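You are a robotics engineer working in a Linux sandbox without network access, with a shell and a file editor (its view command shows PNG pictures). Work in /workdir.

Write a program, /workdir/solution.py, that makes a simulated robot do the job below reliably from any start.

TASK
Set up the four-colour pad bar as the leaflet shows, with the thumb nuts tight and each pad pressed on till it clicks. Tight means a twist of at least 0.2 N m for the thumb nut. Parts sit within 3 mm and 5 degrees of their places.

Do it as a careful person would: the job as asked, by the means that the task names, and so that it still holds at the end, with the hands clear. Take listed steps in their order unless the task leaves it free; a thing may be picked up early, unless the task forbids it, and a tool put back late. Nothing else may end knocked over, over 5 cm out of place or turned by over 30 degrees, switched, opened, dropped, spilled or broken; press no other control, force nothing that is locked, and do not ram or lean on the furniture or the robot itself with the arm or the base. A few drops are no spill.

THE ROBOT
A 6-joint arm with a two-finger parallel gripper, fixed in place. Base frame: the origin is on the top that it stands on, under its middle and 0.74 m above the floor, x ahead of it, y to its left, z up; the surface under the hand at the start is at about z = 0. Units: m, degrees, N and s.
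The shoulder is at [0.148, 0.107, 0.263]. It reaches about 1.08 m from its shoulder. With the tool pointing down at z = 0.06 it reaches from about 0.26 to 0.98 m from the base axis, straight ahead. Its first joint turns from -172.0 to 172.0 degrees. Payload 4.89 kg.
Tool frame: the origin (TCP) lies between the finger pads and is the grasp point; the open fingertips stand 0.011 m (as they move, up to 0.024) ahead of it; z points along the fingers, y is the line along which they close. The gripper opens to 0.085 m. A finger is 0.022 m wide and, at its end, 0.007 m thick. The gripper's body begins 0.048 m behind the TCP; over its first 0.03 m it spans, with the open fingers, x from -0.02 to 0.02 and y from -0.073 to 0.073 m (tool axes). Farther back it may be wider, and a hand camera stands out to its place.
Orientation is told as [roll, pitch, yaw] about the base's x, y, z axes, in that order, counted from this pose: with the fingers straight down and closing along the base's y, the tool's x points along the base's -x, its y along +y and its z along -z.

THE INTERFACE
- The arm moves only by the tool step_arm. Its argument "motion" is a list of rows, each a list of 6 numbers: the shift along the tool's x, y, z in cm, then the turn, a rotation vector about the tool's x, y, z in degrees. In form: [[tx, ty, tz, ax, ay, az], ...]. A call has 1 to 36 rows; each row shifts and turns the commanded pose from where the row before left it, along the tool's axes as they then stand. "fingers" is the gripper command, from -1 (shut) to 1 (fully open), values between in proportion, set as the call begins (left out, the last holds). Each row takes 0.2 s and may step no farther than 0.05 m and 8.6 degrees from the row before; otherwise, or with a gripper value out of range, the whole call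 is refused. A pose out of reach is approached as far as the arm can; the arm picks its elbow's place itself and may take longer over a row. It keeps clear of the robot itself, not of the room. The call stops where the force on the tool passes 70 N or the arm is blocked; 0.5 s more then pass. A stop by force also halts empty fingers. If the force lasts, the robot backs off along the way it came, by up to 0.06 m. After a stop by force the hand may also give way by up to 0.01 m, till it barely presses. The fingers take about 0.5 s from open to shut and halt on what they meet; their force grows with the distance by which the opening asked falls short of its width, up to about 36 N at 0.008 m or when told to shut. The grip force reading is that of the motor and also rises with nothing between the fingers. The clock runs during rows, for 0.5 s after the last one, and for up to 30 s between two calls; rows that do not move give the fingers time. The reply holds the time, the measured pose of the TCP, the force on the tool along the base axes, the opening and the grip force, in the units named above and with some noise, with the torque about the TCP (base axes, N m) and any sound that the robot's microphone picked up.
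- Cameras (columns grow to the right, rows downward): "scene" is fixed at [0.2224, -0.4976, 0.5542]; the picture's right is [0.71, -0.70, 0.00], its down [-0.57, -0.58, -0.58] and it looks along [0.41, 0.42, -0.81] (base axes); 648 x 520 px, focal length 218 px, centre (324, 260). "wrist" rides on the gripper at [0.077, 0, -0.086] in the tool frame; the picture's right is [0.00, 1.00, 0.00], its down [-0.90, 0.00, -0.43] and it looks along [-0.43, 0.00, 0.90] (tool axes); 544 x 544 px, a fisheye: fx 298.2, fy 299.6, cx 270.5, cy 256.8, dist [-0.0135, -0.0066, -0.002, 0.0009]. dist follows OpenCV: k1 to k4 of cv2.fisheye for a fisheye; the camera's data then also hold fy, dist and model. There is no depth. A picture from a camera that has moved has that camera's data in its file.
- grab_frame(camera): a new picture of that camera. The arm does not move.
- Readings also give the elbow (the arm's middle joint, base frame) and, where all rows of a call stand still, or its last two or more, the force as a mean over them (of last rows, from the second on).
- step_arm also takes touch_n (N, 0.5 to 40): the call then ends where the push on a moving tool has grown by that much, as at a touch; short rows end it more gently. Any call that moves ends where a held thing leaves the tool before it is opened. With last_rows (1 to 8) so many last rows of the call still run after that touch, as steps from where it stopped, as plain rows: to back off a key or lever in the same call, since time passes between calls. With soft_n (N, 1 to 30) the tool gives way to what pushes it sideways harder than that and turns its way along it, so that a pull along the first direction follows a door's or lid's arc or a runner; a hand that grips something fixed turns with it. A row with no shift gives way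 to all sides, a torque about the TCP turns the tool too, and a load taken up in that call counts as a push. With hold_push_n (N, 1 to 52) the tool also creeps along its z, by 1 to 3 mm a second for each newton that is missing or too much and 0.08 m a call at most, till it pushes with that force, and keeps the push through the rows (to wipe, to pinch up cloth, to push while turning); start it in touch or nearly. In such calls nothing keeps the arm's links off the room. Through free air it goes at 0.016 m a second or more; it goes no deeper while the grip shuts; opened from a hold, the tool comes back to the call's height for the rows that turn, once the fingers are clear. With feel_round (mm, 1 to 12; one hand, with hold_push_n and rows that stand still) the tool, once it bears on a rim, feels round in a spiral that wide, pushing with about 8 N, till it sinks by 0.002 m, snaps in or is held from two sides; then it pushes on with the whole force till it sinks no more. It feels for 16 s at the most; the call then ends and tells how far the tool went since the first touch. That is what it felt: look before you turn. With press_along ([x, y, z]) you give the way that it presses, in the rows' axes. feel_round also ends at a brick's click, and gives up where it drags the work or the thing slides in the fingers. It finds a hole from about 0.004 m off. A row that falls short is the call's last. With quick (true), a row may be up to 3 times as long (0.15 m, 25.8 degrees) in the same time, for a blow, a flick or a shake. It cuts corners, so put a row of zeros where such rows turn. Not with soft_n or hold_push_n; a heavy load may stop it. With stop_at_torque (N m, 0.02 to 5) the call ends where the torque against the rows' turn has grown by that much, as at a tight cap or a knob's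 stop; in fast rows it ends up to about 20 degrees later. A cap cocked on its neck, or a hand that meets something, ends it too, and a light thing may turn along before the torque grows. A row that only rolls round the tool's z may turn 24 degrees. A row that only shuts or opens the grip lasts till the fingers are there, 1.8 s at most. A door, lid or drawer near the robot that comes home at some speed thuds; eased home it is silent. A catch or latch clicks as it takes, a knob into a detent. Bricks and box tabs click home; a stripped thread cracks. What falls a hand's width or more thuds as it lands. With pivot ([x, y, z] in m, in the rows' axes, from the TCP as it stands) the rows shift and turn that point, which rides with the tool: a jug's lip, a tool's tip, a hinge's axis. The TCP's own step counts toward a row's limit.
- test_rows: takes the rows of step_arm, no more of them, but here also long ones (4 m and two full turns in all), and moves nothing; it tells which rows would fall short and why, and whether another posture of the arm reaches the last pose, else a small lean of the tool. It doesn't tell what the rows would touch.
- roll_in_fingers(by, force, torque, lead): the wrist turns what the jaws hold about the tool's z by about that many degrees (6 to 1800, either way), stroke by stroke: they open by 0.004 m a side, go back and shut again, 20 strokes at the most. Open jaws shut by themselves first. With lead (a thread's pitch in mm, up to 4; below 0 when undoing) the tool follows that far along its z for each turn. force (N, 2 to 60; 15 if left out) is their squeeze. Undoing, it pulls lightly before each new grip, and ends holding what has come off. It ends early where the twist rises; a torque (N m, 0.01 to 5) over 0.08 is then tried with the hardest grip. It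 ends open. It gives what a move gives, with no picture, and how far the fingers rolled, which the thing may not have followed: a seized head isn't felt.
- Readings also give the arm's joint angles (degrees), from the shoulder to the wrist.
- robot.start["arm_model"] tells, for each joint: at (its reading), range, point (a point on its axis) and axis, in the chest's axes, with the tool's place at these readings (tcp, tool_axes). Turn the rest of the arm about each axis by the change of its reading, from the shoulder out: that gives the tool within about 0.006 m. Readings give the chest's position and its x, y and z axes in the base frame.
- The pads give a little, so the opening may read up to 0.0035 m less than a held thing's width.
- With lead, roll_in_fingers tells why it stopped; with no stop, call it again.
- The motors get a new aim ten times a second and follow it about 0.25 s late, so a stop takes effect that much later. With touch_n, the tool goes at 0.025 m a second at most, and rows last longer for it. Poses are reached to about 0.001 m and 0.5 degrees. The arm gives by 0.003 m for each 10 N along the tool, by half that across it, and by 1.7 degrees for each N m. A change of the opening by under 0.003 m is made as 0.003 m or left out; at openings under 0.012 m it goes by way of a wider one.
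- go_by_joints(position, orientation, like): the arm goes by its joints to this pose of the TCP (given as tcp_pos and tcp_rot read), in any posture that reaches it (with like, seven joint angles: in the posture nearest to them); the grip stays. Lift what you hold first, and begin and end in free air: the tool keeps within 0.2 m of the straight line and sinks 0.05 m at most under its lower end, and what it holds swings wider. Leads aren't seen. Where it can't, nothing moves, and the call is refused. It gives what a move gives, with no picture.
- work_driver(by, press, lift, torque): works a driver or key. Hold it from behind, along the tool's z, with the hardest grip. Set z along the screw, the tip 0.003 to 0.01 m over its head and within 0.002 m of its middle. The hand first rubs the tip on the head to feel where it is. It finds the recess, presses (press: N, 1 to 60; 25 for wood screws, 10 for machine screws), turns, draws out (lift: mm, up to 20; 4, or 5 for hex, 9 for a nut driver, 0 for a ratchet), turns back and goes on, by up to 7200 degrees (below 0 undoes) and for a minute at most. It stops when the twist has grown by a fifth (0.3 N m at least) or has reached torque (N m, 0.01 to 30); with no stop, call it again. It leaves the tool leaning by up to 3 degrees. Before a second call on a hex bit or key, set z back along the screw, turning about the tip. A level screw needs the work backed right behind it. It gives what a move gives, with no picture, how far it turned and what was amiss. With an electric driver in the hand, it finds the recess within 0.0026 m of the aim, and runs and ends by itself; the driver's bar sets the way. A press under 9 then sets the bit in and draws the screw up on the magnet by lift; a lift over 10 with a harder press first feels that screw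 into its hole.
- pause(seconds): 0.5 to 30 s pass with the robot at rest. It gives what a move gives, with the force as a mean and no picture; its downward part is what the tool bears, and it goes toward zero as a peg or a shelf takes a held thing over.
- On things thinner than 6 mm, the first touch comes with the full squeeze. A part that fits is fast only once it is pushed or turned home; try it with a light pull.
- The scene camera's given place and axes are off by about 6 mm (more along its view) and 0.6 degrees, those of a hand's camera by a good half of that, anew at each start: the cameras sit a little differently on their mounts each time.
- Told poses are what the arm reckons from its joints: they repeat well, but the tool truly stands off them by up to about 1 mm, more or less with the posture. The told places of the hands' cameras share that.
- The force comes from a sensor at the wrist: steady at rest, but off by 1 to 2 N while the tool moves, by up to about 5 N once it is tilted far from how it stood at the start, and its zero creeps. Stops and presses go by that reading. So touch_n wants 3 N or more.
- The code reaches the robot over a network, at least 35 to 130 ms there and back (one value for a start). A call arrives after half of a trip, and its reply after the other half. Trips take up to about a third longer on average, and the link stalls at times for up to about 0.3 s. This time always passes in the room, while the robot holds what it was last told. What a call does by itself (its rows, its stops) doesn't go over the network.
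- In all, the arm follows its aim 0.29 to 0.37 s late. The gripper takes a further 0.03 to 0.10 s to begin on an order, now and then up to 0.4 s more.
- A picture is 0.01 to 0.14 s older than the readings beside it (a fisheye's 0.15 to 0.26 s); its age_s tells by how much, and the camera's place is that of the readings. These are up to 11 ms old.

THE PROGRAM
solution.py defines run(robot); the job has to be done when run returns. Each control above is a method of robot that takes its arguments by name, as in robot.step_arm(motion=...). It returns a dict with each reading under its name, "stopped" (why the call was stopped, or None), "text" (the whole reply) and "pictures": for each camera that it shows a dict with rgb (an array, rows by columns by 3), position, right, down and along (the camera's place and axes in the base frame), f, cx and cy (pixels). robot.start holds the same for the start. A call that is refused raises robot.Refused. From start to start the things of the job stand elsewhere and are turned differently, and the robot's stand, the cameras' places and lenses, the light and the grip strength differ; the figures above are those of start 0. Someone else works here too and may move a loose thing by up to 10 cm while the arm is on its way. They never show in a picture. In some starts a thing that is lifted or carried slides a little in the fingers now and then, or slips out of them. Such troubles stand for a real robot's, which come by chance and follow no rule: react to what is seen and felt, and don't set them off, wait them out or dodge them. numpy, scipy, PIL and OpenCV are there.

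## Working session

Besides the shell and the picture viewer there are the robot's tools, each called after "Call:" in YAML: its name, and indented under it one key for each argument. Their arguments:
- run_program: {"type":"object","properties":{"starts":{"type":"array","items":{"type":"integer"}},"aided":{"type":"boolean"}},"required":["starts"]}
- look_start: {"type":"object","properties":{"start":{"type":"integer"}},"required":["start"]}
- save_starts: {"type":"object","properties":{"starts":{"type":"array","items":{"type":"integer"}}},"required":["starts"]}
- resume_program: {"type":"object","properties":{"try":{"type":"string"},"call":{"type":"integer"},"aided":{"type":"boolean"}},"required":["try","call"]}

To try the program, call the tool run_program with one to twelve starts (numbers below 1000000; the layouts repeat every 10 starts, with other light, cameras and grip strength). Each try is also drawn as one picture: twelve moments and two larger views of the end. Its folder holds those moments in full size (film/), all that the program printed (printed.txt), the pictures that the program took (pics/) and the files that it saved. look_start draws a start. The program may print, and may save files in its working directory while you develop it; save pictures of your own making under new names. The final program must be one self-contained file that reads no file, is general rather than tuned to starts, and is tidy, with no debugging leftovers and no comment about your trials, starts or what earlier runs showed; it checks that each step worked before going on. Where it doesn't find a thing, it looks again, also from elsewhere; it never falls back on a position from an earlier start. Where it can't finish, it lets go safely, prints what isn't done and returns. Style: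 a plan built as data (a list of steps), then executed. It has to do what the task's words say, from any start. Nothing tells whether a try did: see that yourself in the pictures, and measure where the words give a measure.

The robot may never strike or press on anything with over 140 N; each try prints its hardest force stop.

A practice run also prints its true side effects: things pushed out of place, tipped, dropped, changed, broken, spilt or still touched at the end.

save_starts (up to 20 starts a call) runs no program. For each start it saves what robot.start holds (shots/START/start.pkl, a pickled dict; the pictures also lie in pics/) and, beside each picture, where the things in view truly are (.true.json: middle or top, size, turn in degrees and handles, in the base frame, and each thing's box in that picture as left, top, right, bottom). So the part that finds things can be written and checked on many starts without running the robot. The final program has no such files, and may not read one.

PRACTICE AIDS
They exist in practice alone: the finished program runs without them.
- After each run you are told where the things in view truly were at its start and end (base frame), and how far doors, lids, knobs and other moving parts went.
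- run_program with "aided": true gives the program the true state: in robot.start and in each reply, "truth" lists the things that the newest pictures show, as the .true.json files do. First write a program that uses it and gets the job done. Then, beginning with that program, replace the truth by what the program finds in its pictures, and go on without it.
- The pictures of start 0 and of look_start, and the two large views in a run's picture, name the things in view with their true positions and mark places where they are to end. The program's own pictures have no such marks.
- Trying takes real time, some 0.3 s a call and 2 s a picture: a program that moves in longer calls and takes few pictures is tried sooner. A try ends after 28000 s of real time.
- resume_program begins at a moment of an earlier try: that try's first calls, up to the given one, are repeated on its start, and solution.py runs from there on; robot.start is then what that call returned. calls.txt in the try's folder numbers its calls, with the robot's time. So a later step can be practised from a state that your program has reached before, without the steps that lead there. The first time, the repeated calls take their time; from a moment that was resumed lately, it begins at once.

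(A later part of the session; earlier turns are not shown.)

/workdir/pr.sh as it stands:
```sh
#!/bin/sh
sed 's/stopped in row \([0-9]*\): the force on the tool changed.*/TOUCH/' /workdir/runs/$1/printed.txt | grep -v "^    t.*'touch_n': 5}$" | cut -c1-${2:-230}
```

Call:
run_program:
  starts: [2,0]

```text
start 2: the program crashed; ended at 243 s after 127 calls; force stops 1, the hardest at 70 N; side effects: pb spacer2 is still touched; picture: runs/011_start2/film.png
truly, at the start (base frame, m): spacer block middle [0.284, -0.164, 0.004], turned -82.0 degrees; pad holder middle [0.76, -0.189, 0.009], turned 179.0 degrees; spacer block middle [0.462, -0.255, 0.01], turned -52.0 degrees; pad holder middle [0.861, -0.008, 0.009], turned -179.0 degrees; spacer block middle [0.272, -0.028, 0.006], turned 3.0 degrees; pad holder middle [0.654, -0.168, 0.009], turned 39.0 degrees; spacer block middle [0.331, -0.28, 0.008], turned 21.0 degrees; pad holder middle [0.996, -0.112, 0.009], turned -82.0 degrees; thumb nut middle [0.398, 0.112, 0.007], turned -20.0 degrees; silicone pad middle [0.841, -0.132, 0.02], turned 132.0 degrees; thumb nut middle [0.319, 0.069, 0.007], turned -91.0 degrees; silicone pad middle [0.459, -0.157, 0.022], turned 166.0 degrees; thumb nut middle [0.393, 0.031, 0.007], turned -155.0 degrees; silicone pad middle [0.354, -0.034, 0.026], turned 157.0 degrees; thumb nut middle [0.973, -0.28, 0.007], turned 105.0 degrees; silicone pad middle [0.619, -0.285, 0.024], turned 44.0 degrees
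truly, at the end (base frame, m): spacer block middle [0.477, -0.044, 0.028], turned 0.0 degrees; pad holder middle [0.76, -0.189, 0.009], turned 179.0 degrees; spacer block middle [0.56, -0.044, 0.034], turned 0.0 degrees; pad holder middle [0.861, -0.008, 0.009], turned -179.0 degrees; spacer block middle [0.642, -0.051, 0.119], turned 0.0 degrees; pad holder middle [0.654, -0.168, 0.009], turned 39.0 degrees; spacer block middle [0.331, -0.28, 0.008], turned 21.0 degrees; pad holder middle [0.996, -0.112, 0.009], turned -82.0 degrees; thumb nut middle [0.398, 0.112, 0.007], turned -20.0 degrees; silicone pad middle [0.841, -0.132, 0.02], turned 132.0 degrees; thumb nut middle [0.319, 0.069, 0.007], turned -91.0 degrees; silicone pad middle [0.459, -0.157, 0.022], turned 166.0 degrees; thumb nut middle [0.393, 0.031, 0.007], turned -155.0 degrees; silicone pad middle [0.354, -0.034, 0.026], turned 157.0 degrees; thumb nut middle [0.973, -0.28, 0.007], turned 105.0 degrees; silicone pad middle [0.619, -0.285, 0.024], turned 44.0 degrees
 t239 [0.641, -0.0416, 0.088] F [ 0.5 -0.1  0.7] T [-0.11, 0.01, 0.02] gap 0.042 35.5 {'touch_n': 4} stops so far: 1, the hardest at 70 N TOUCH
  . left 37.146 of 37.0 off [ 0.31 -0.24] [-0.04  0.1  -0.07] [ 0.5 -0.1  0.7]
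    t240 [0.642, -0.0441, 0.0918] F [ 0.    0.51 -0.5 ] T [-0.09, 0.06, 0.01] gap 0.042 35.9 {} stops so far: 1, the hardest at 70 N
    t241 [0.6423, -0.0443, 0.0879] F [ 0.5 -0.2  0.9] T [-0.11, 0.04, 0.03] gap 0.042 35.5 {'touch_n': 4} stops so far: 1, the hardest at 70 N TOUCH
  . left 37.088 of 37.0 off [-0.19  0.18] [-0.04  0.1  -0.07] [ 0.5 -0.2  0.9]
SETBACK the blue spacer does not go on
    t243 [0.642, -0.044, 0.1378] F [-0.05  0.34 -0.44] T [-0.04, 0.02, 0.0] gap 0.042 35.7 {} stops so far: 1, the hardest at 70 N
Traceback (most recent call last):
  File "solution.py", line 1392, in run
    fitter.mount(step)
    ~~~~~~~~~~~~^^^^^^
  File "solution.py", line 1281, in mount
    step.finish(self, step, seat)
    ~~~~~~~~~~~^^^^^^^^^^^^^^^^^^
  File "solution.py", line 1308, in lay_plate
    self.lower(step, seat, 0.0015)
    ~~~~~~~~~~^^^^^^^^^^^^^^^^^^^^
  File "solution.py", line 1305, in lower
    raise Setback(f"the {step.shape.name} does not go on")
<run_path>.Setback: the blue spacer does not go on

During handling of the above exception, another exception occurred:

Traceback (most recent call last):
  File "solution.py", line 1396, in run
    fitter.recover()
    ~~~~~~~~~~~~~~^^
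  File "solution.py", line 1338, in recover
    handler.set_down(load.pose)
    ~~~~~~~~~~~~~~~~^^^^^^^^^^^
  File "solution.py", line 1174, in set_down
    for tool in islice(self.restings(self.load, level, arm.pose[:3, 3]), 3):
                ~~~~~~^^^^^^^^^^^^^^^^^^^^^^^^^^^^^^^^^^^^^^^^^^^^^^^^^^^^^
  File "solution.py", line 1164, in restings
    for spot in islice(self.free_spots(near, but), 0, 120, 4):
                ~~~~~~^^^^^^^^^^^^^^^^^^^^^^^^^^^^^^^^^^^^^^^
  File "solution.py", line 1156, in free_spots
    spots = spots[(abs(norm((spots - SHOULDER)[:, :2], axis=1) - 0.59) < 0.19) & (bench.inside_table(spots)[:, 0] > 0.07)]
                                                                                  ~~~~~~~~~~~~~~~~~~~~~~~~~^^^^^^
IndexError: too many indices for array: array is 1-dimensional, but 2 were indexed

start 0: the program crashed; ended at 181 s after 98 calls; force stops 0; side effects: pb spacer1 is still touched; picture: runs/011_start0/film.png
truly, at the start (base frame, m): spacer block middle [0.359, -0.168, 0.004], turned -139.0 degrees; pad holder middle [0.586, -0.753, 0.009], turned -54.0 degrees; spacer block middle [0.19, -0.323, 0.01], turned -162.0 degrees; pad holder middle [0.698, -0.443, 0.009], turned -148.0 degrees; spacer block middle [0.212, -0.19, 0.006], turned -68.0 degrees; pad holder middle [0.725, -0.794, 0.009], turned 158.0 degrees; spacer block middle [0.292, -0.256, 0.008], turned 138.0 degrees; pad holder middle [0.698, -0.642, 0.009], turned 94.0 degrees; thumb nut middle [0.363, -0.535, 0.007], turned -11.0 degrees; silicone pad middle [0.472, -0.325, 0.02], turned 4.0 degrees; thumb nut middle [0.522, -0.386, 0.007], turned 141.0 degrees; silicone pad middle [0.311, -0.625, 0.022], turned -145.0 degrees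; thumb nut middle [0.418, -0.607, 0.007], turned 137.0 degrees; silicone pad middle [0.247, -0.544, 0.026], turned -43.0 degrees; thumb nut middle [0.436, -0.551, 0.007], turned 36.0 degrees; silicone pad middle [0.571, -0.578, 0.024], turned 42.0 degrees
truly, at the end (base frame, m): spacer block middle [0.341, -0.333, 0.028], turned -45.0 degrees; pad holder middle [0.586, -0.753, 0.009], turned -54.0 degrees; spacer block middle [0.405, -0.388, 0.127], turned -45.0 degrees; pad holder middle [0.698, -0.443, 0.009], turned -148.0 degrees; spacer block middle [0.212, -0.19, 0.006], turned -68.0 degrees; pad holder middle [0.725, -0.794, 0.009], turned 158.0 degrees; spacer block middle [0.292, -0.256, 0.008], turned 138.0 degrees; pad holder middle [0.698, -0.642, 0.009], turned 94.0 degrees; thumb nut middle [0.363, -0.535, 0.007], turned -11.0 degrees; silicone pad middle [0.311, -0.625, 0.022], turned -145.0 degrees; thumb nut middle [0.418, -0.607, 0.007], turned 137.0 degrees; silicone pad middle [0.247, -0.544, 0.026], turned -43.0 degrees; thumb nut middle [0.436, -0.551, 0.007], turned 36.0 degrees; silicone pad middle [0.571, -0.578, 0.024], turned 42.0 degrees; leaflet middle [0.563, -0.144, 0.133], turned -52.0 degrees
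0.6  0.4] T [0.07, 0.1, 0.0] gap 0.0419 35.2 {'touch_n': 4} TOUCH
  . left 46.004 of 45.0 off [-0.78 -0.08] [-0.21 -0.26  0.22] [ 1.1 -0.6  0.4]
    t174 [0.3977, -0.3944, 0.0916] F [ 0.5 -1.   0.7] T [0.11, 0.04, 0.0] gap 0.0419 35.7 {'touch_n': 4} TOUCH
  . left 45.386 of 45.0 off [ 0.32 -0.36] [ 0.32  0.33 -0.28] [ 0.5 -1.   0.7]
    t176 [0.3973, -0.3907, 0.0916] F [ 0.4 -0.8  1.1] T [0.08, 0.05, -0.02] gap 0.0419 35.6 {'touch_n': 4} TOUCH
  . left 45.446 of 45.0 off [-0.08  0.22] [-0.    0.04  0.12] [ 0.4 -0.8  1.1]
    t179 [0.3994, -0.394, 0.0916] F [-0.2 -0.9  0.5] T [0.14, -0.01, -0.01] gap 0.0419 35.8 {'touch_n': 4} TOUCH
  . left 45.333 of 45.0 off [0.22 0.04] [-0.    0.04  0.12] [-0.2 -0.9  0.5]
SETBACK the red spacer does not go on
Traceback (most recent call last):
  File "solution.py", line 1392, in run
    fitter.mount(step)
    ~~~~~~~~~~~~^^^^^^
  File "solution.py", line 1281, in mount
    step.finish(self, step, seat)
    ~~~~~~~~~~~^^^^^^^^^^^^^^^^^^
  File "solution.py", line 1308, in lay_plate
    self.lower(step, seat, 0.0015)
    ~~~~~~~~~~^^^^^^^^^^^^^^^^^^^^
  File "solution.py", line 1305, in lower
    raise Setback(f"the {step.shape.name} does not go on")
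<run_path>.Setback: the red spacer does not go on

During handling of the above exception, another exception occurred:

Traceback (most recent call last):
  File "solution.py", line 1396, in run
    fitter.recover()
    ~~~~~~~~~~~~~~^^
  File "solution.py", line 1338, in recover
    handler.set_down(load.pose)
    ~~~~~~~~~~~~~~~~^^^^^^^^^^^
  File "solution.py", line 1174, in set_down
    for tool in islice(self.restings(self.load, level, arm.pose[:3, 3]), 3):
                ~~~~~~^^^^^^^^^^^^^^^^^^^^^^^^^^^^^^^^^^^^^^^^^^^^^^^^^^^^^
  File "solution.py", line 1164, in restings
    for spot in islice(self.free_spots(near, but), 0, 120, 4):
                ~~~~~~^^^^^^^^^^^^^^^^^^^^^^^^^^^^^^^^^^^^^^^
  File "solution.py", line 1156, in free_spots
    spots = spots[(abs(norm((spots - SHOULDER)[:, :2], axis=1) - 0.59) < 0.19) & (bench.inside_table(spots)[:, 0] > 0.07)]
                                                                                  ~~~~~~~~~~~~~~~~~~~~~~~~~^^^^^^
IndexError: too many indices for array: array is 1-dimensional, but 2 were indexed
```

```bash
cd /workdir && sed -i 's/ stops so far[^T]*//' runs/011_start2/printed.txt; ./pr.sh 011_start2 200 | grep -v "^    t.*touch_n': 4" | head -70; echo; ./pr.sh 011_start0 200 | grep -v "^    t.*touch_n': 4" | head -50; ls runs/011_start2
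```

```text
  . bar marks 0.628
  . mount [-2.09  1.41 -1.93] [0.13 0.05 0.17] [0.95 0.99 0.95 0.97]
  . mount [-1.8   0.5  -1.21] [0.09 0.13 0.19] [0.93 0.96 0.98 0.99 0.99 0.99 0.96 0.97 0.98]
  . green station [ 0.12 -0.02] 0.943
  . red station [-0.06  0.12] 0.918
  . blue station [-0.01 -0.04] 0.963
  . yellow station [-0.04 -0.18] 0.936
  . ['green spacer', 'red spacer', 'blue spacer', 'yellow spacer', 'green pad', 'red pad', 'blue pad', 'yellow pad', 'nut', 'nut', 'nut', 'nut', 'holder', 'holder', 'holder', 'holder']
  . == green spacer green 87.8
  . DRAG green spacer [ 0.28 -0.16  0.  ] [0.04 0.   0.  ] tilt 165.0
  . look green spacer [ 1.61 -1.96 -0.  ] 0.712 -0.17
  . gone green spacer [ 0.28 -0.16  0.  ] 0.712 -0.17
SETBACK the green spacer is no longer where it was
  . == green spacer green 105.0
  . look green spacer [-0.57 -0.23 -0.  ] 0.992 0.998
  . gripped [-0.16  0.08  0.25] moved [0.47 0.85] 1.0 0.042
  . in hand [-0.05  0.02  0.08] [ 0.    0.04 -0.  ] 0.996 0.042
  . left -0.123 of 33.0 off [-0.13 -0.  ] [0.13 0.24 0.07] [-0.1 -0.4  0.7]
  . == red spacer red 130.3
  . look red spacer [-0.02 -0.1  -0.  ] 1.0 0.998
  . gripped [0.69 0.2  0.33] moved [-0.33  0.21] 1.0 0.042
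  . in hand [ 0.06  0.01 -0.06] [ 0.   -0.06 -0.  ] 1.0 0.042
  . left 0.352 of 45.0 off [ 0.21 -0.18] [-0.12  0.1   0.14] [-0.5  0.4  0.3]
  . == blue spacer blue 154.2
  . DRAG blue spacer [ 0.27 -0.03  0.01] [0.   0.26 0.  ] tilt 155.0
  . look blue spacer [ 0.28  0.39 -0.  ] 0.996 0.987
    t168 [0.2771, -0.0195, 0.0351] F [-1.4  0.5  1.4] T [-0.03, -0.05, 0.0] gap 0.0 0.1 {'hold_push_n': 8}
  . agree [-248.48   30.55  -14.57] [ 0.14 -0.15  0.06]
    t170 [0.2767, -0.0191, 0.0858] F [-1.03  0.54 -0.71] T [-0.05, 0.0, -0.01] gap 0.0 0.1 {}
  . DRAG blue spacer [ 0.27 -0.02  0.01] [0.   0.25 0.  ] tilt 155.0
    t171 [0.2779, -0.0193, 0.0837] F [-0.46  0.44 -0.57] T [-0.06, -0.01, 0.01] gap 0.0 0.0 {'fingers': -1.0}
  . look blue spacer [-1.4   1.45  0.  ] 0.96 0.785
    t173 [0.2757, -0.018, 0.0522] F [-0.11  0.1  -0.64] T [-0.07, -0.08, 0.01] gap 0.0 0.0 {}
    t181 [0.277, 0.2316, 0.035] F [ 0.34 -2.15  8.65] T [-0.04, -0.06, 0.04] gap 0.0 0.1 {'hold_push_n': 8}
    t183 [0.2757, 0.2323, 0.0823] F [-0.96  0.17 -0.58] T [-0.05, -0.01, 0.0] gap 0.0 0.0 {}
  . agree [0.39 0.51 2.74] [ 0.05 -0.01  0.01]
    t184 [0.2771, 0.2319, 0.0852] F [-0.88  0.27 -0.55] T [-0.04, -0.01, -0.02] gap 0.0 0.1 {}
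    t191 [0.2728, 0.234, 0.0711] F [0.2  0.22 0.48] T [0.0, 0.0, 0.0] gap 0.0584 0.0 {'fingers': 0.3647058823529412}
  . look blue spacer [-3.42 -0.74 -0.  ] 0.982 0.756
    t193 [0.2691, 0.2327, 0.0438] F [0.46 0.55 0.51] T [-0.05, 0.02, 0.01] gap 0.0584 0.0 {}
    t197 [0.269, 0.2328, 0.0246] F [0.14 0.26 0.87] T [-0.04, 0.04, 0.01] gap 0.042 35.9 {'fingers': -1.0}
  . gripped [2.16 0.21 0.43] moved [ 0.03 -1.75] 0.928 0.042
    t199 [0.2687, 0.2326, 0.0446] F [-0.42  0.   -0.64] T [-0.03, -0.02, -0.01] gap 0.042 35.4 {}
    t203 [0.6407, -0.0415, 0.0985] F [ 0.22  0.17 -0.44] T [-0.04, -0.02, 0.0] gap 0.042 35.9 {}
  . in hand [0.47 0.01 2.32] [ 0.   -4.18  0.01] 0.839 0.042
  . SLID
    t205 [0.6416, -0.0435, 0.1012] F [-0.06  0.67 -0.7 ] T [-0.05, 0.0, 0.0] gap 0.042 35.7 {}
  . left 38.048 of 37.0 off [ 0.01 -0.48] [ 0.17 -0.    0.03] [ 0.1 -0.4  1.2]
    t208 [0.6414, -0.0435, 0.0928] F [-0.04  0.17 -0.55] T [-0.02, 0.0, 0.01] gap 0.042 35.7 {}
  . left 38.156 of 37.0 off [ 0.11 -0.78] [ 0.17 -0.1   0.03] [ 0.4 -0.1  0.8]
    t211 [0.6417, -0.0423, 0.0928] F [-0.16  0.08 -0.54] T [-0.05, -0.02, 0.01] gap 0.042 35.3 {}
  . left 38.092 of 37.0 off [-0.19  0.22] [ 0.17 -0.    0.03] [ 0.8 -0.1  0.8]
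    t213 [0.641, -0.0422, 0.0927] F [ 0.03  0.1  -0.68] T [-0.03, 0.04, 0.01] gap 0.042 35.4 {}
  . left 38.004 of 37.0 off [0.41 0.52] [ 0.17 -0.1   0.03] [-0.1 -0.1  0.7]
    t216 [0.641, -0.0424, 0.0928] F [ 0.05  0.25 -0.8 ] T [-0.03, 0.01, 0.01] gap 0.042 35.8 {}
  . left 37.641 of 37.0 off [-0.74 -0.36] [-0.23  0.2   0.03] [ 0.2 -0.2  0.6]
    t219 [0.6408, -0.0435, 0.0923] F [-0.05  0.16 -0.49] T [-0.05, 0.01, 0.0] gap 0.042 36.3 {}
  . left 37.687 of 37.0 off [-0.04 -0.  ] [-0.23  0.2   0.03] [0.1 0.1 0.7]
    t221 [0.6414, -0.0417, 0.0927] F [ 0.2   0.34 -0.85] T [-0.06, 0.04, 0.0] gap 0.042 35.4 {}
  . left 37.869 of 37.0 off [0.16 0.44] [ 0.37 -0.1   0.03] [0.3 0.  0.8]
    t224 [0.6423, -0.0435, 0.0925] F [-0.25  0.42 -0.73] T [-0.08, -0.02, -0.01] gap 0.042 35.1 {}
  . left 37.896 of 37.0 off [ 0.36 -0.2 ] [-0.13 -0.2   0.03] [ 0.1 -0.1  0.5]
    t227 [0.6436, -0.043, 0.0928] F [-0.04  0.09 -0.53] T [-0.03, -0.01, 0.0] gap 0.042 35.3 {}
  . left 37.305 of 37.0 off [ 0.01 -0.28] [-0.23  0.2   0.03] [0.1 0.2 1.2]
    t229 [0.64, -0.043, 0.092] F [-0.16  0.12 -0.46] T [-0.03, 0.01, -0.01] gap 0.042 36.1 {}
  . left 37.575 of 37.0 off [ 0.31 -0.28] [ 0.37 -0.    0.03] [0.5 0.1 1.3]
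    t232 [0.642, -0.0405, 0.0921] F [-0.04  0.16 -0.78] T [-0.06, 0.02, 0.0] gap 0.042 35.4 {}
  . left 37.332 of 37.0 off [-0.09  0.56] [-0.13 -0.1   0.03] [0.3 0.  0.9]
    t235 [0.6407, -0.0443, 0.0922] F [-0.16  0.1  -0.65] T [-0.03, -0.03, -0.02] gap 0.042 35.5 {}
  . left 37.317 of 37.0 off [ 0.01 -0.12] [-0.03 -0.1   0.03] [0.5 0.3 1. ]

  . bar marks 0.571
  . mount [-0.72  4.7  -0.75] [-0.1   0.05  0.11] [0.93 0.94 0.93 0.96]
  . mount [-0.14  4.37 -0.03] [-0.18  0.08  0.07] [0.88 0.96 0.97 0.97 0.96 0.95 0.93 0.92 0.93]
  . green station [0.11 0.17] 0.913
  . red station [-0.1  -0.02] 0.905
  . blue station [-0.05  0.07] 0.91
  . yellow station [-0.08 -0.14] 0.886
  . ['green spacer', 'red spacer', 'blue spacer', 'yellow spacer', 'green pad', 'red pad', 'blue pad', 'yellow pad', 'nut', 'nut', 'nut', 'nut', 'holder', 'holder', 'holder', 'holder']
  . == green spacer green 86.1
  . look green spacer [ 0.03  0.37 -0.  ] 1.0 0.996
  . gripped [-0.31  0.12  0.38] moved [0.48 0.27] 0.98 0.042
  . in hand [-0.03  0.03  0.08] [ 0.    0.12 -0.  ] 1.0 0.042
  . left 0.154 of 33.0 off [-0.13  0.23] [ 0.08  0.04 -0.13] [ 0.5 -1.   1. ]
  . == red spacer red 115.9
  . look red spacer [-0.14  2.14 -0.  ] 0.923 -0.028
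  . gone red spacer [ 0.19 -0.32  0.01] 0.923 -0.028
SETBACK the red spacer is no longer where it was
  . == red spacer red 125.0
  . look red spacer [-1.42  0.17 -0.  ] 0.895 0.764
  . gripped [-1.44  0.25  0.31] moved [ 0.18 -1.44] 0.902 0.042
  . in hand [-1.21 -0.06 -2.21] [-0.    3.35  0.01] 0.865 0.042
  . SLID
  . left 46.421 of 45.0 off [ 0.32 -0.42] [-0.1  -0.16  0.12] [ 0.3 -0.1  0.9]
  . left 46.691 of 45.0 off [-0.18  0.08] [-0.1  -0.16  0.12] [ 0.6 -0.7  0.1]
  . left 46.148 of 45.0 off [0.12 0.08] [-0.08  0.24 -0.28] [-0.1 -0.9  0.7]
  . left 46.0 of 45.0 off [0.42 0.38] [-0.08  0.24 -0.28] [-0.1 -0.5  0.8]
  . left 46.084 of 45.0 off [-0.23  0.2 ] [-0.01 -0.16  0.22] [ 0.5 -0.3  0.2]
  . left 45.979 of 45.0 off [ 0.27 -0.44] [-0.01 -0.16  0.22] [ 0.3 -0.9  0. ]
  . left 45.711 of 45.0 off [-0.13  0.1 ] [ 0.31  0.13 -0.18] [ 0.5 -1.3 -0.3]
  . left 45.821 of 45.0 off [-0.23 -0.54] [ 0.31  0.13 -0.18] [ 0.6 -0.4  0.3]
  . left 45.625 of 45.0 off [0.02 0.18] [-0.19  0.24 -0.18] [ 0.2 -1.3  0.5]
  . left 45.759 of 45.0 off [0.72 0.08] [-0.21 -0.26  0.22] [ 0.5 -1.   0.4]
  . left 46.004 of 45.0 off [-0.78 -0.08] [-0.21 -0.26  0.22] [ 1.1 -0.6  0.4]
  . left 45.386 of 45.0 off [ 0.32 -0.36] [ 0.32  0.33 -0.28] [ 0.5 -1.   0.7]
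  . left 45.446 of 45.0 off [-0.08  0.22] [-0.    0.04  0.12] [ 0.4 -0.8  1.1]
  . left 45.333 of 45.0 off [0.22 0.04] [-0.    0.04  0.12] [-0.2 -0.9  0.5]
SETBACK the red spacer does not go on
Traceback (most recent call last):
  File "solution.py", line 1392, in run
    fitter.mount(step)
    ~~~~~~~~~~~~^^^^^^
  File "solution.py", line 1281, in mount
    step.finish(self, step, seat)
    ~~~~~~~~~~~^^^^^^^^^^^^^^^^^^
  File "solution.py", line 1308, in lay_plate
    self.lower(step, seat, 0.0015)
    ~~~~~~~~~~^^^^^^^^^^^^^^^^^^^^
  File "solution.py", line 1305, in lower
    raise Setback(f"the {step.shape.name} does not go on")
<run_path>.Setback: the red spacer does not go on
calls.txt
film
film.png
k021_look.jpg
k021_look.pkl
k027_grip.jpg
k027_grip.pkl
k029_hand.jpg
k029_hand.pkl
k033_set.jpg
k033_set.pkl
k037_grip.jpg
k037_grip.pkl
k039_hand.jpg
k039_hand.pkl
k043_set.jpg
k043_set.pkl
k058_grip.jpg
k058_grip.pkl
k060_hand.jpg
k060_hand.pkl
pics
printed.txt
solution.py
```

```bash
cd /workdir && cat montage.py; ls runs/011_start0 | grep jpg; python - <<'E'
import cv2,glob,numpy as np
fs=['runs/011_start2/k021_look.jpg','runs/011_start2/k058_grip.jpg','runs/011_start2/k060_hand.jpg']+sorted(glob.glob('runs/011_start0/k*.jpg'))[3:6]
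ims=[cv2.resize(cv2.imread(f),(620,620),interpolation=cv2.INTER_AREA) for f in fs]
cv2.imwrite('v/a.png',np.vstack([np.hstack(ims[:3]),np.hstack(ims[3:])]))
E
```

```text
import sys,cv2,numpy as np
def mont(ims,cols):
    h=max(i.shape[0] for i in ims); w=max(i.shape[1] for i in ims)
    rows=(len(ims)+cols-1)//cols
    out=np.zeros((rows*h,cols*w,3),np.uint8)
    for k,i in enumerate(ims):
        out[k//cols*h:k//cols*h+i.shape[0],k%cols*w:k%cols*w+i.shape[1]]=i
    return out
if __name__=='__main__':
    cv2.imwrite(sys.argv[1],mont([cv2.imread(f) for f in sys.argv[3:]],int(sys.argv[2])))
k024_grip.jpg
k026_hand.jpg
k030_set.jpg
k031_look.jpg
k037_grip.jpg
k039_hand.jpg
```

View /workdir/v/a.png

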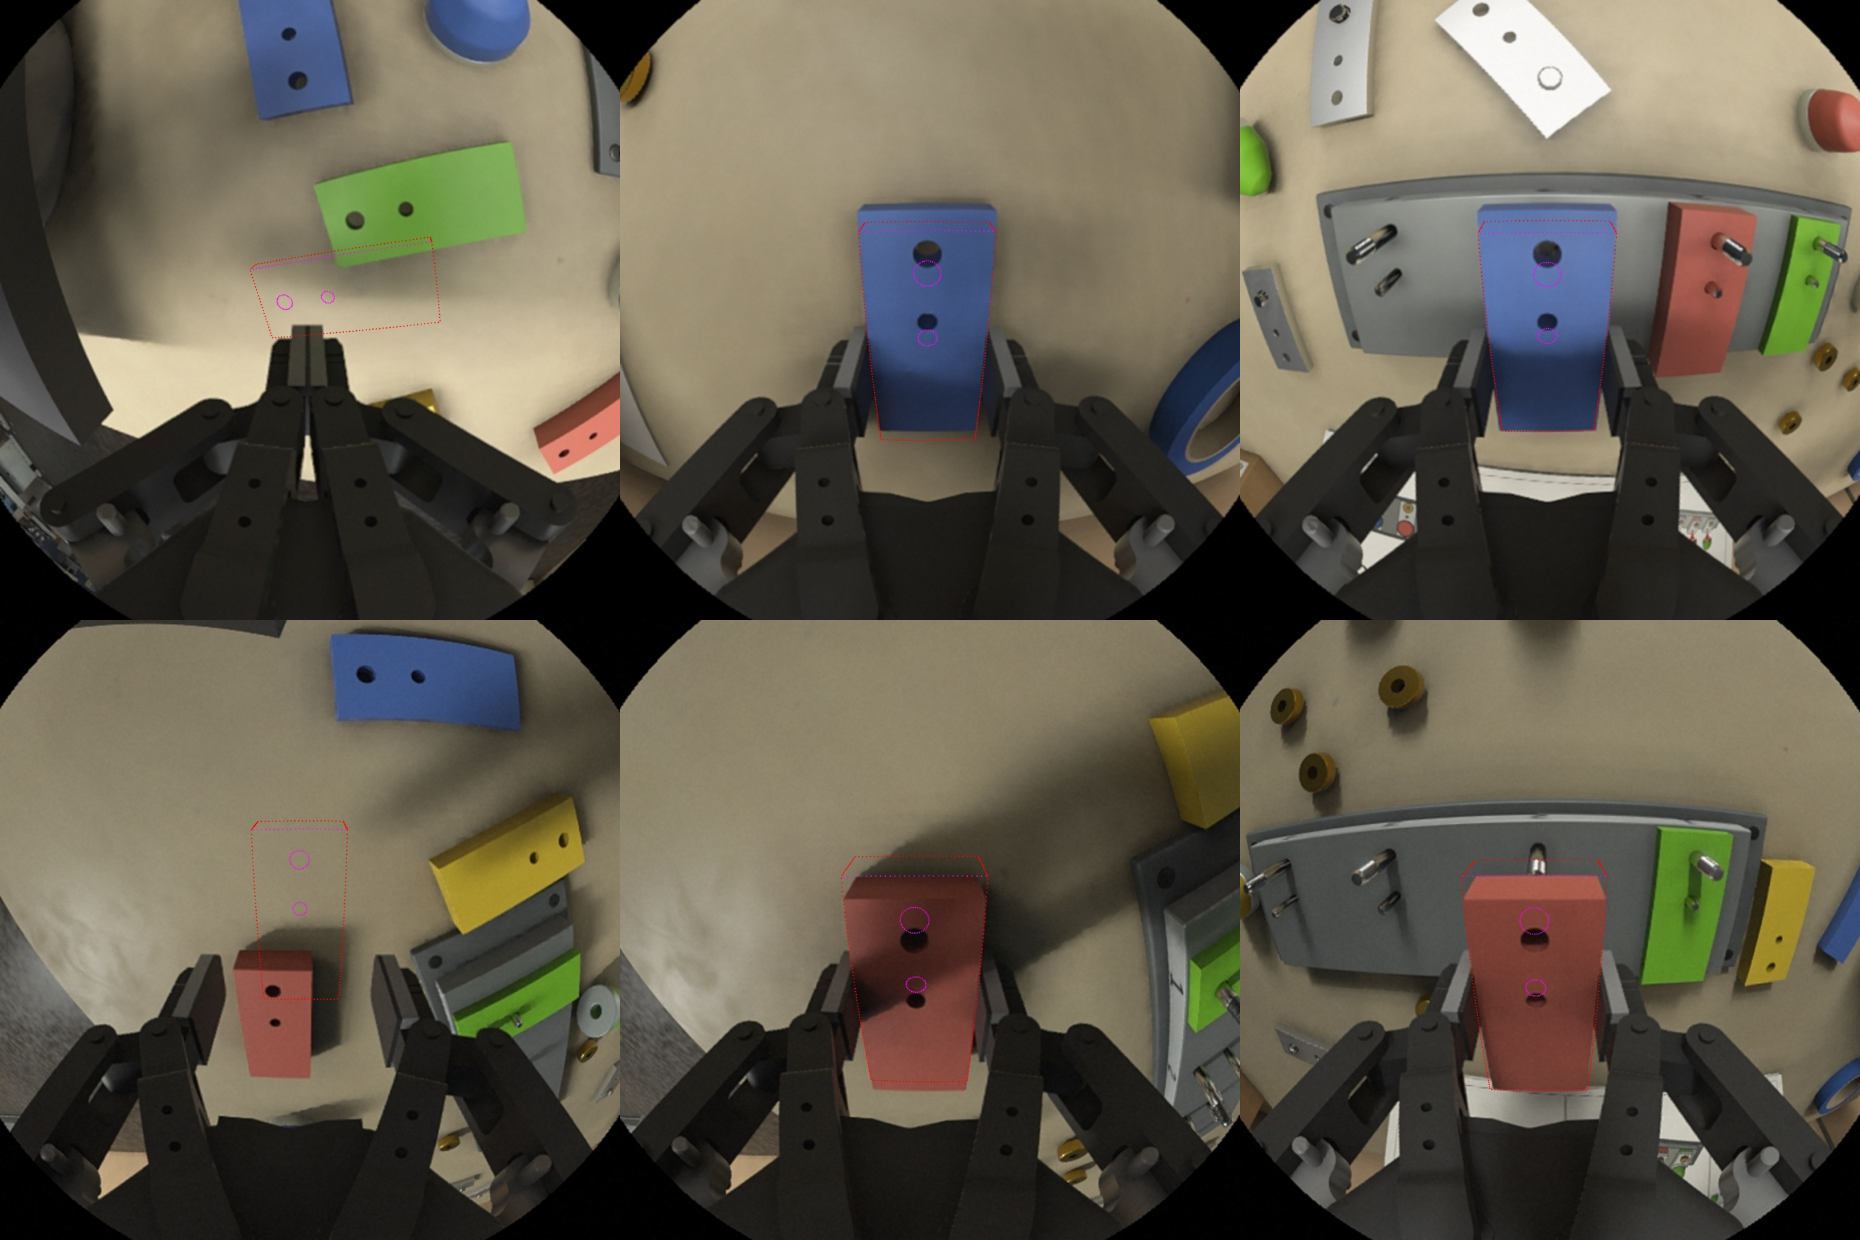

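```bash
cd /workdir && sed -n 42,56p runs/011_start2/calls.txt | cut -c1-400; grep -n "t16[0-9]" runs/011_start2/printed.txt | cut -c1-400; ls runs/011_start2/film
```

```text
42 101.2 s grab_frame
43 103.3 s step_arm
44 105.0 s step_arm
45 105.1 s test_rows
46 110.3 s step_arm
47 110.3 s grab_frame
48 111.8 s step_arm
49 114.1 s step_arm
50 115.7 s step_arm
51 115.7 s grab_frame
52 117.3 s step_arm
53 122.0 s step_arm
54 122.0 s grab_frame
55 123.5 s step_arm
56 127.1 s step_arm
29:    t166 [0.2757, -0.0287, 0.0354] F [-0.2 -0.2  0.8] T [-0.02, -0.07, -0.01] gap 0.0 28.8 {'touch_n': 4} TOUCH
30:    t168 [0.2771, -0.0195, 0.0351] F [-1.4  0.5  1.4] T [-0.03, -0.05, 0.0] gap 0.0 0.1 {'hold_push_n': 8}
00_0s.png
01_22s.png
02_44s.png
03_64s.png
04_88s.png
05_101s.png
06_123s.png
07_138s.png
08_164s.png
09_193s.png
10_215s.png
11_243s.png
```

View /workdir/runs/011_start2/film.png

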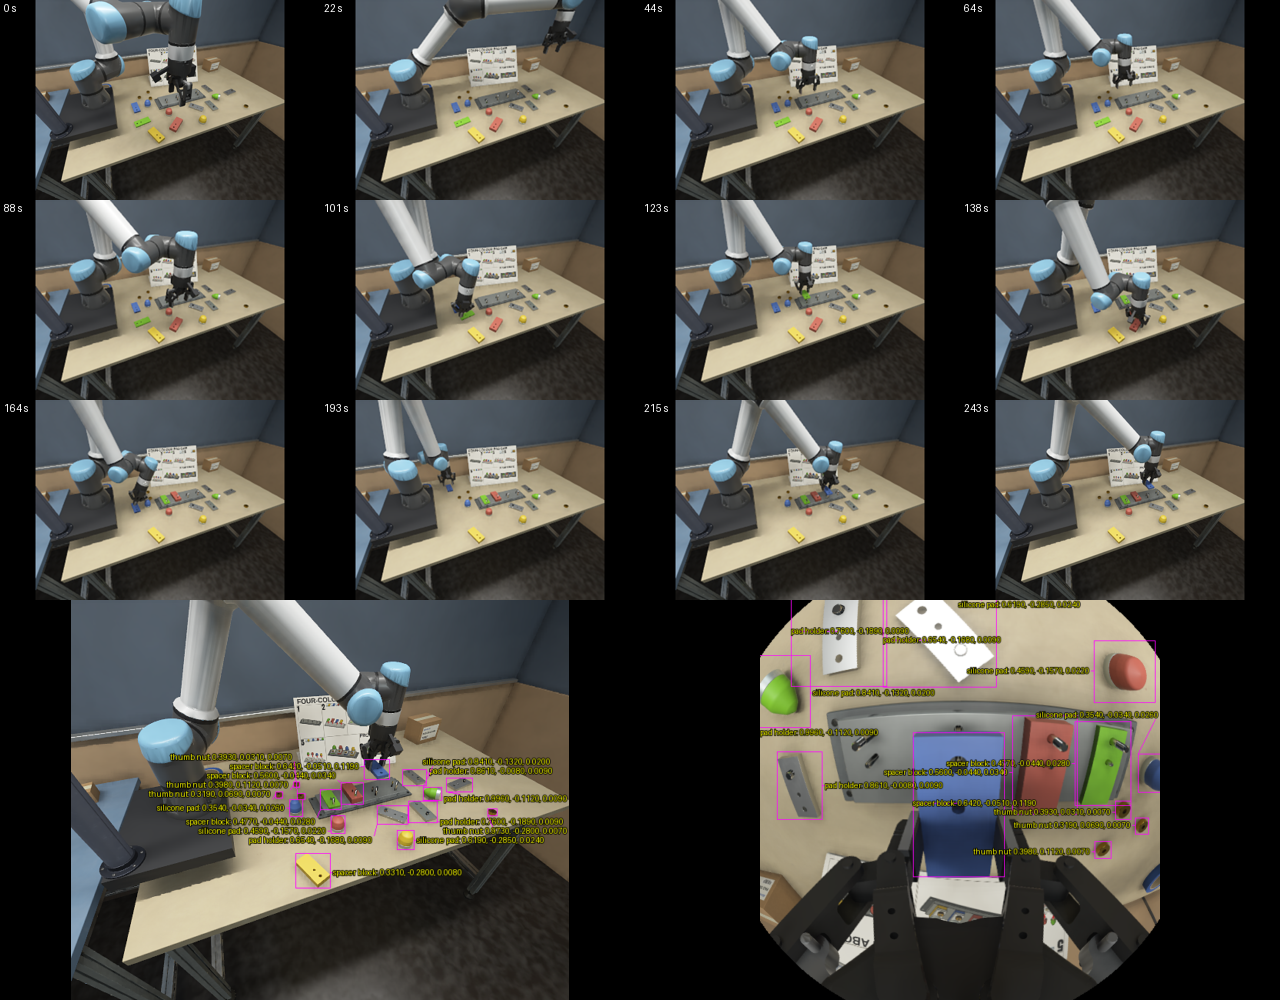

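```bash
cd /workdir && ls runs/011_start2/pics | head -8; cat runs/011_start2/pics/$(ls runs/011_start2/pics | grep wrist.json | sed -n 3p); sed -n 1,30p t3.py; ls runs/004_start0 | head -40
```

```text
000_scene.json
000_scene.png
000_wrist.json
000_wrist.png
002_wrist.json
002_wrist.png
005_wrist.json
005_wrist.png
{"position": [0.3569, -0.0381, 0.4151], "right": [1.0, -0.0006, 0.0031], "down": [-0.0018, -0.9018, 0.4322], "along": [0.0026, -0.4322, -0.9018], "f": 298.2, "cx": 270.5, "cy": 256.8, "fy": 299.6, "dist": [-0.0135, -0.0066, -0.002, 0.0009], "model": "fisheye", "age_s": 0.176}from t2 import *
ALL=list(KIT)
def match(p,T):
    c=[t for t in T if t['kind']==p.shape.kind and (t['colour']==p.shape.colour or p.shape.kind=='nut')]
    t=min(c,key=lambda t:apart(t['p'],p.middle)); return t,apart(t['p'],p.middle)
if __name__=='__main__':
  cal={}
  for s in STARTS:
    T=truth(s); t0=time.time()
    names=[f's{i}' for i in range(6)]+[f'h{i}' for i in range(16)]
    V=[View(L(s,n),CAMERA_MOUNT) for n in names]
    b=Thing(BAR,bars[s]); P=[]
    for v in V[:6]:
        for p in find_parts(v,ALL,[b]):
            t,d=match(p,T)
            if d>.02: print('  false',s,p.shape.name,p.middle,np.array(p.marks))
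            P.append(p)
    P.sort(key=lambda p:p.doubt); K=[]
    for p in P:
        if all(apart(p.middle,k.middle)>.028 for k in K): K.append(p)
    t1=time.time()-t0
    pl=[k for k in K if k.shape.kind=='spacer' and match(k,T)[1]<.02]
    pl,sup=fit_all(V[:6],pl,reaches=(8,5,3),mount_freedom=(.004,)*3+(.5,)*3)
    M6=inv(V[0].tool)@V[0].pose
    V=[View(L(s,n),M6) for n in names]
    pl=[k for k in K if k.shape.is_plate and match(k,T)[1]<.02]
    pl,sup=fit_all(V,pl,reaches=(6,3,2,2),mount_freedom=(.004,)*3+(.5,)*3)
    M=inv(V[0].tool)@V[0].pose
    e=np.array([(p.middle-match(p,T)[0]['p'])[:2]*1000 for p in pl])
    print(s,len(K),round(t1,1),'M6',(M6[:3,3]-CAMERA_MOUNT[:3,3])*1000,turn_between(CAMERA_MOUNT,M6),'M',(M[:3,3]-CAMERA_MOUNT[:3,3])*1000,turn_between(CAMERA_MOUNT,M),'sup',round(np.mean(sup),2),'err',e.mean(0),e.std(0))
again0.pkl
again0.png
again1.pkl
again1.png
calls.txt
film
film.png
h0.pkl
h0.png
h1.pkl
h1.png
h10.pkl
h10.png
h11.pkl
h11.png
h12.pkl
h12.png
h13.pkl
h13.png
h14.pkl
h14.png
h15.pkl
h15.png
h2.pkl
h2.png
h3.pkl
h3.png
h4.pkl
h4.png
h5.pkl
h5.png
h6.pkl
h6.png
h7.pkl
h7.png
h8.pkl
h8.png
h9.pkl
h9.png
pics
```

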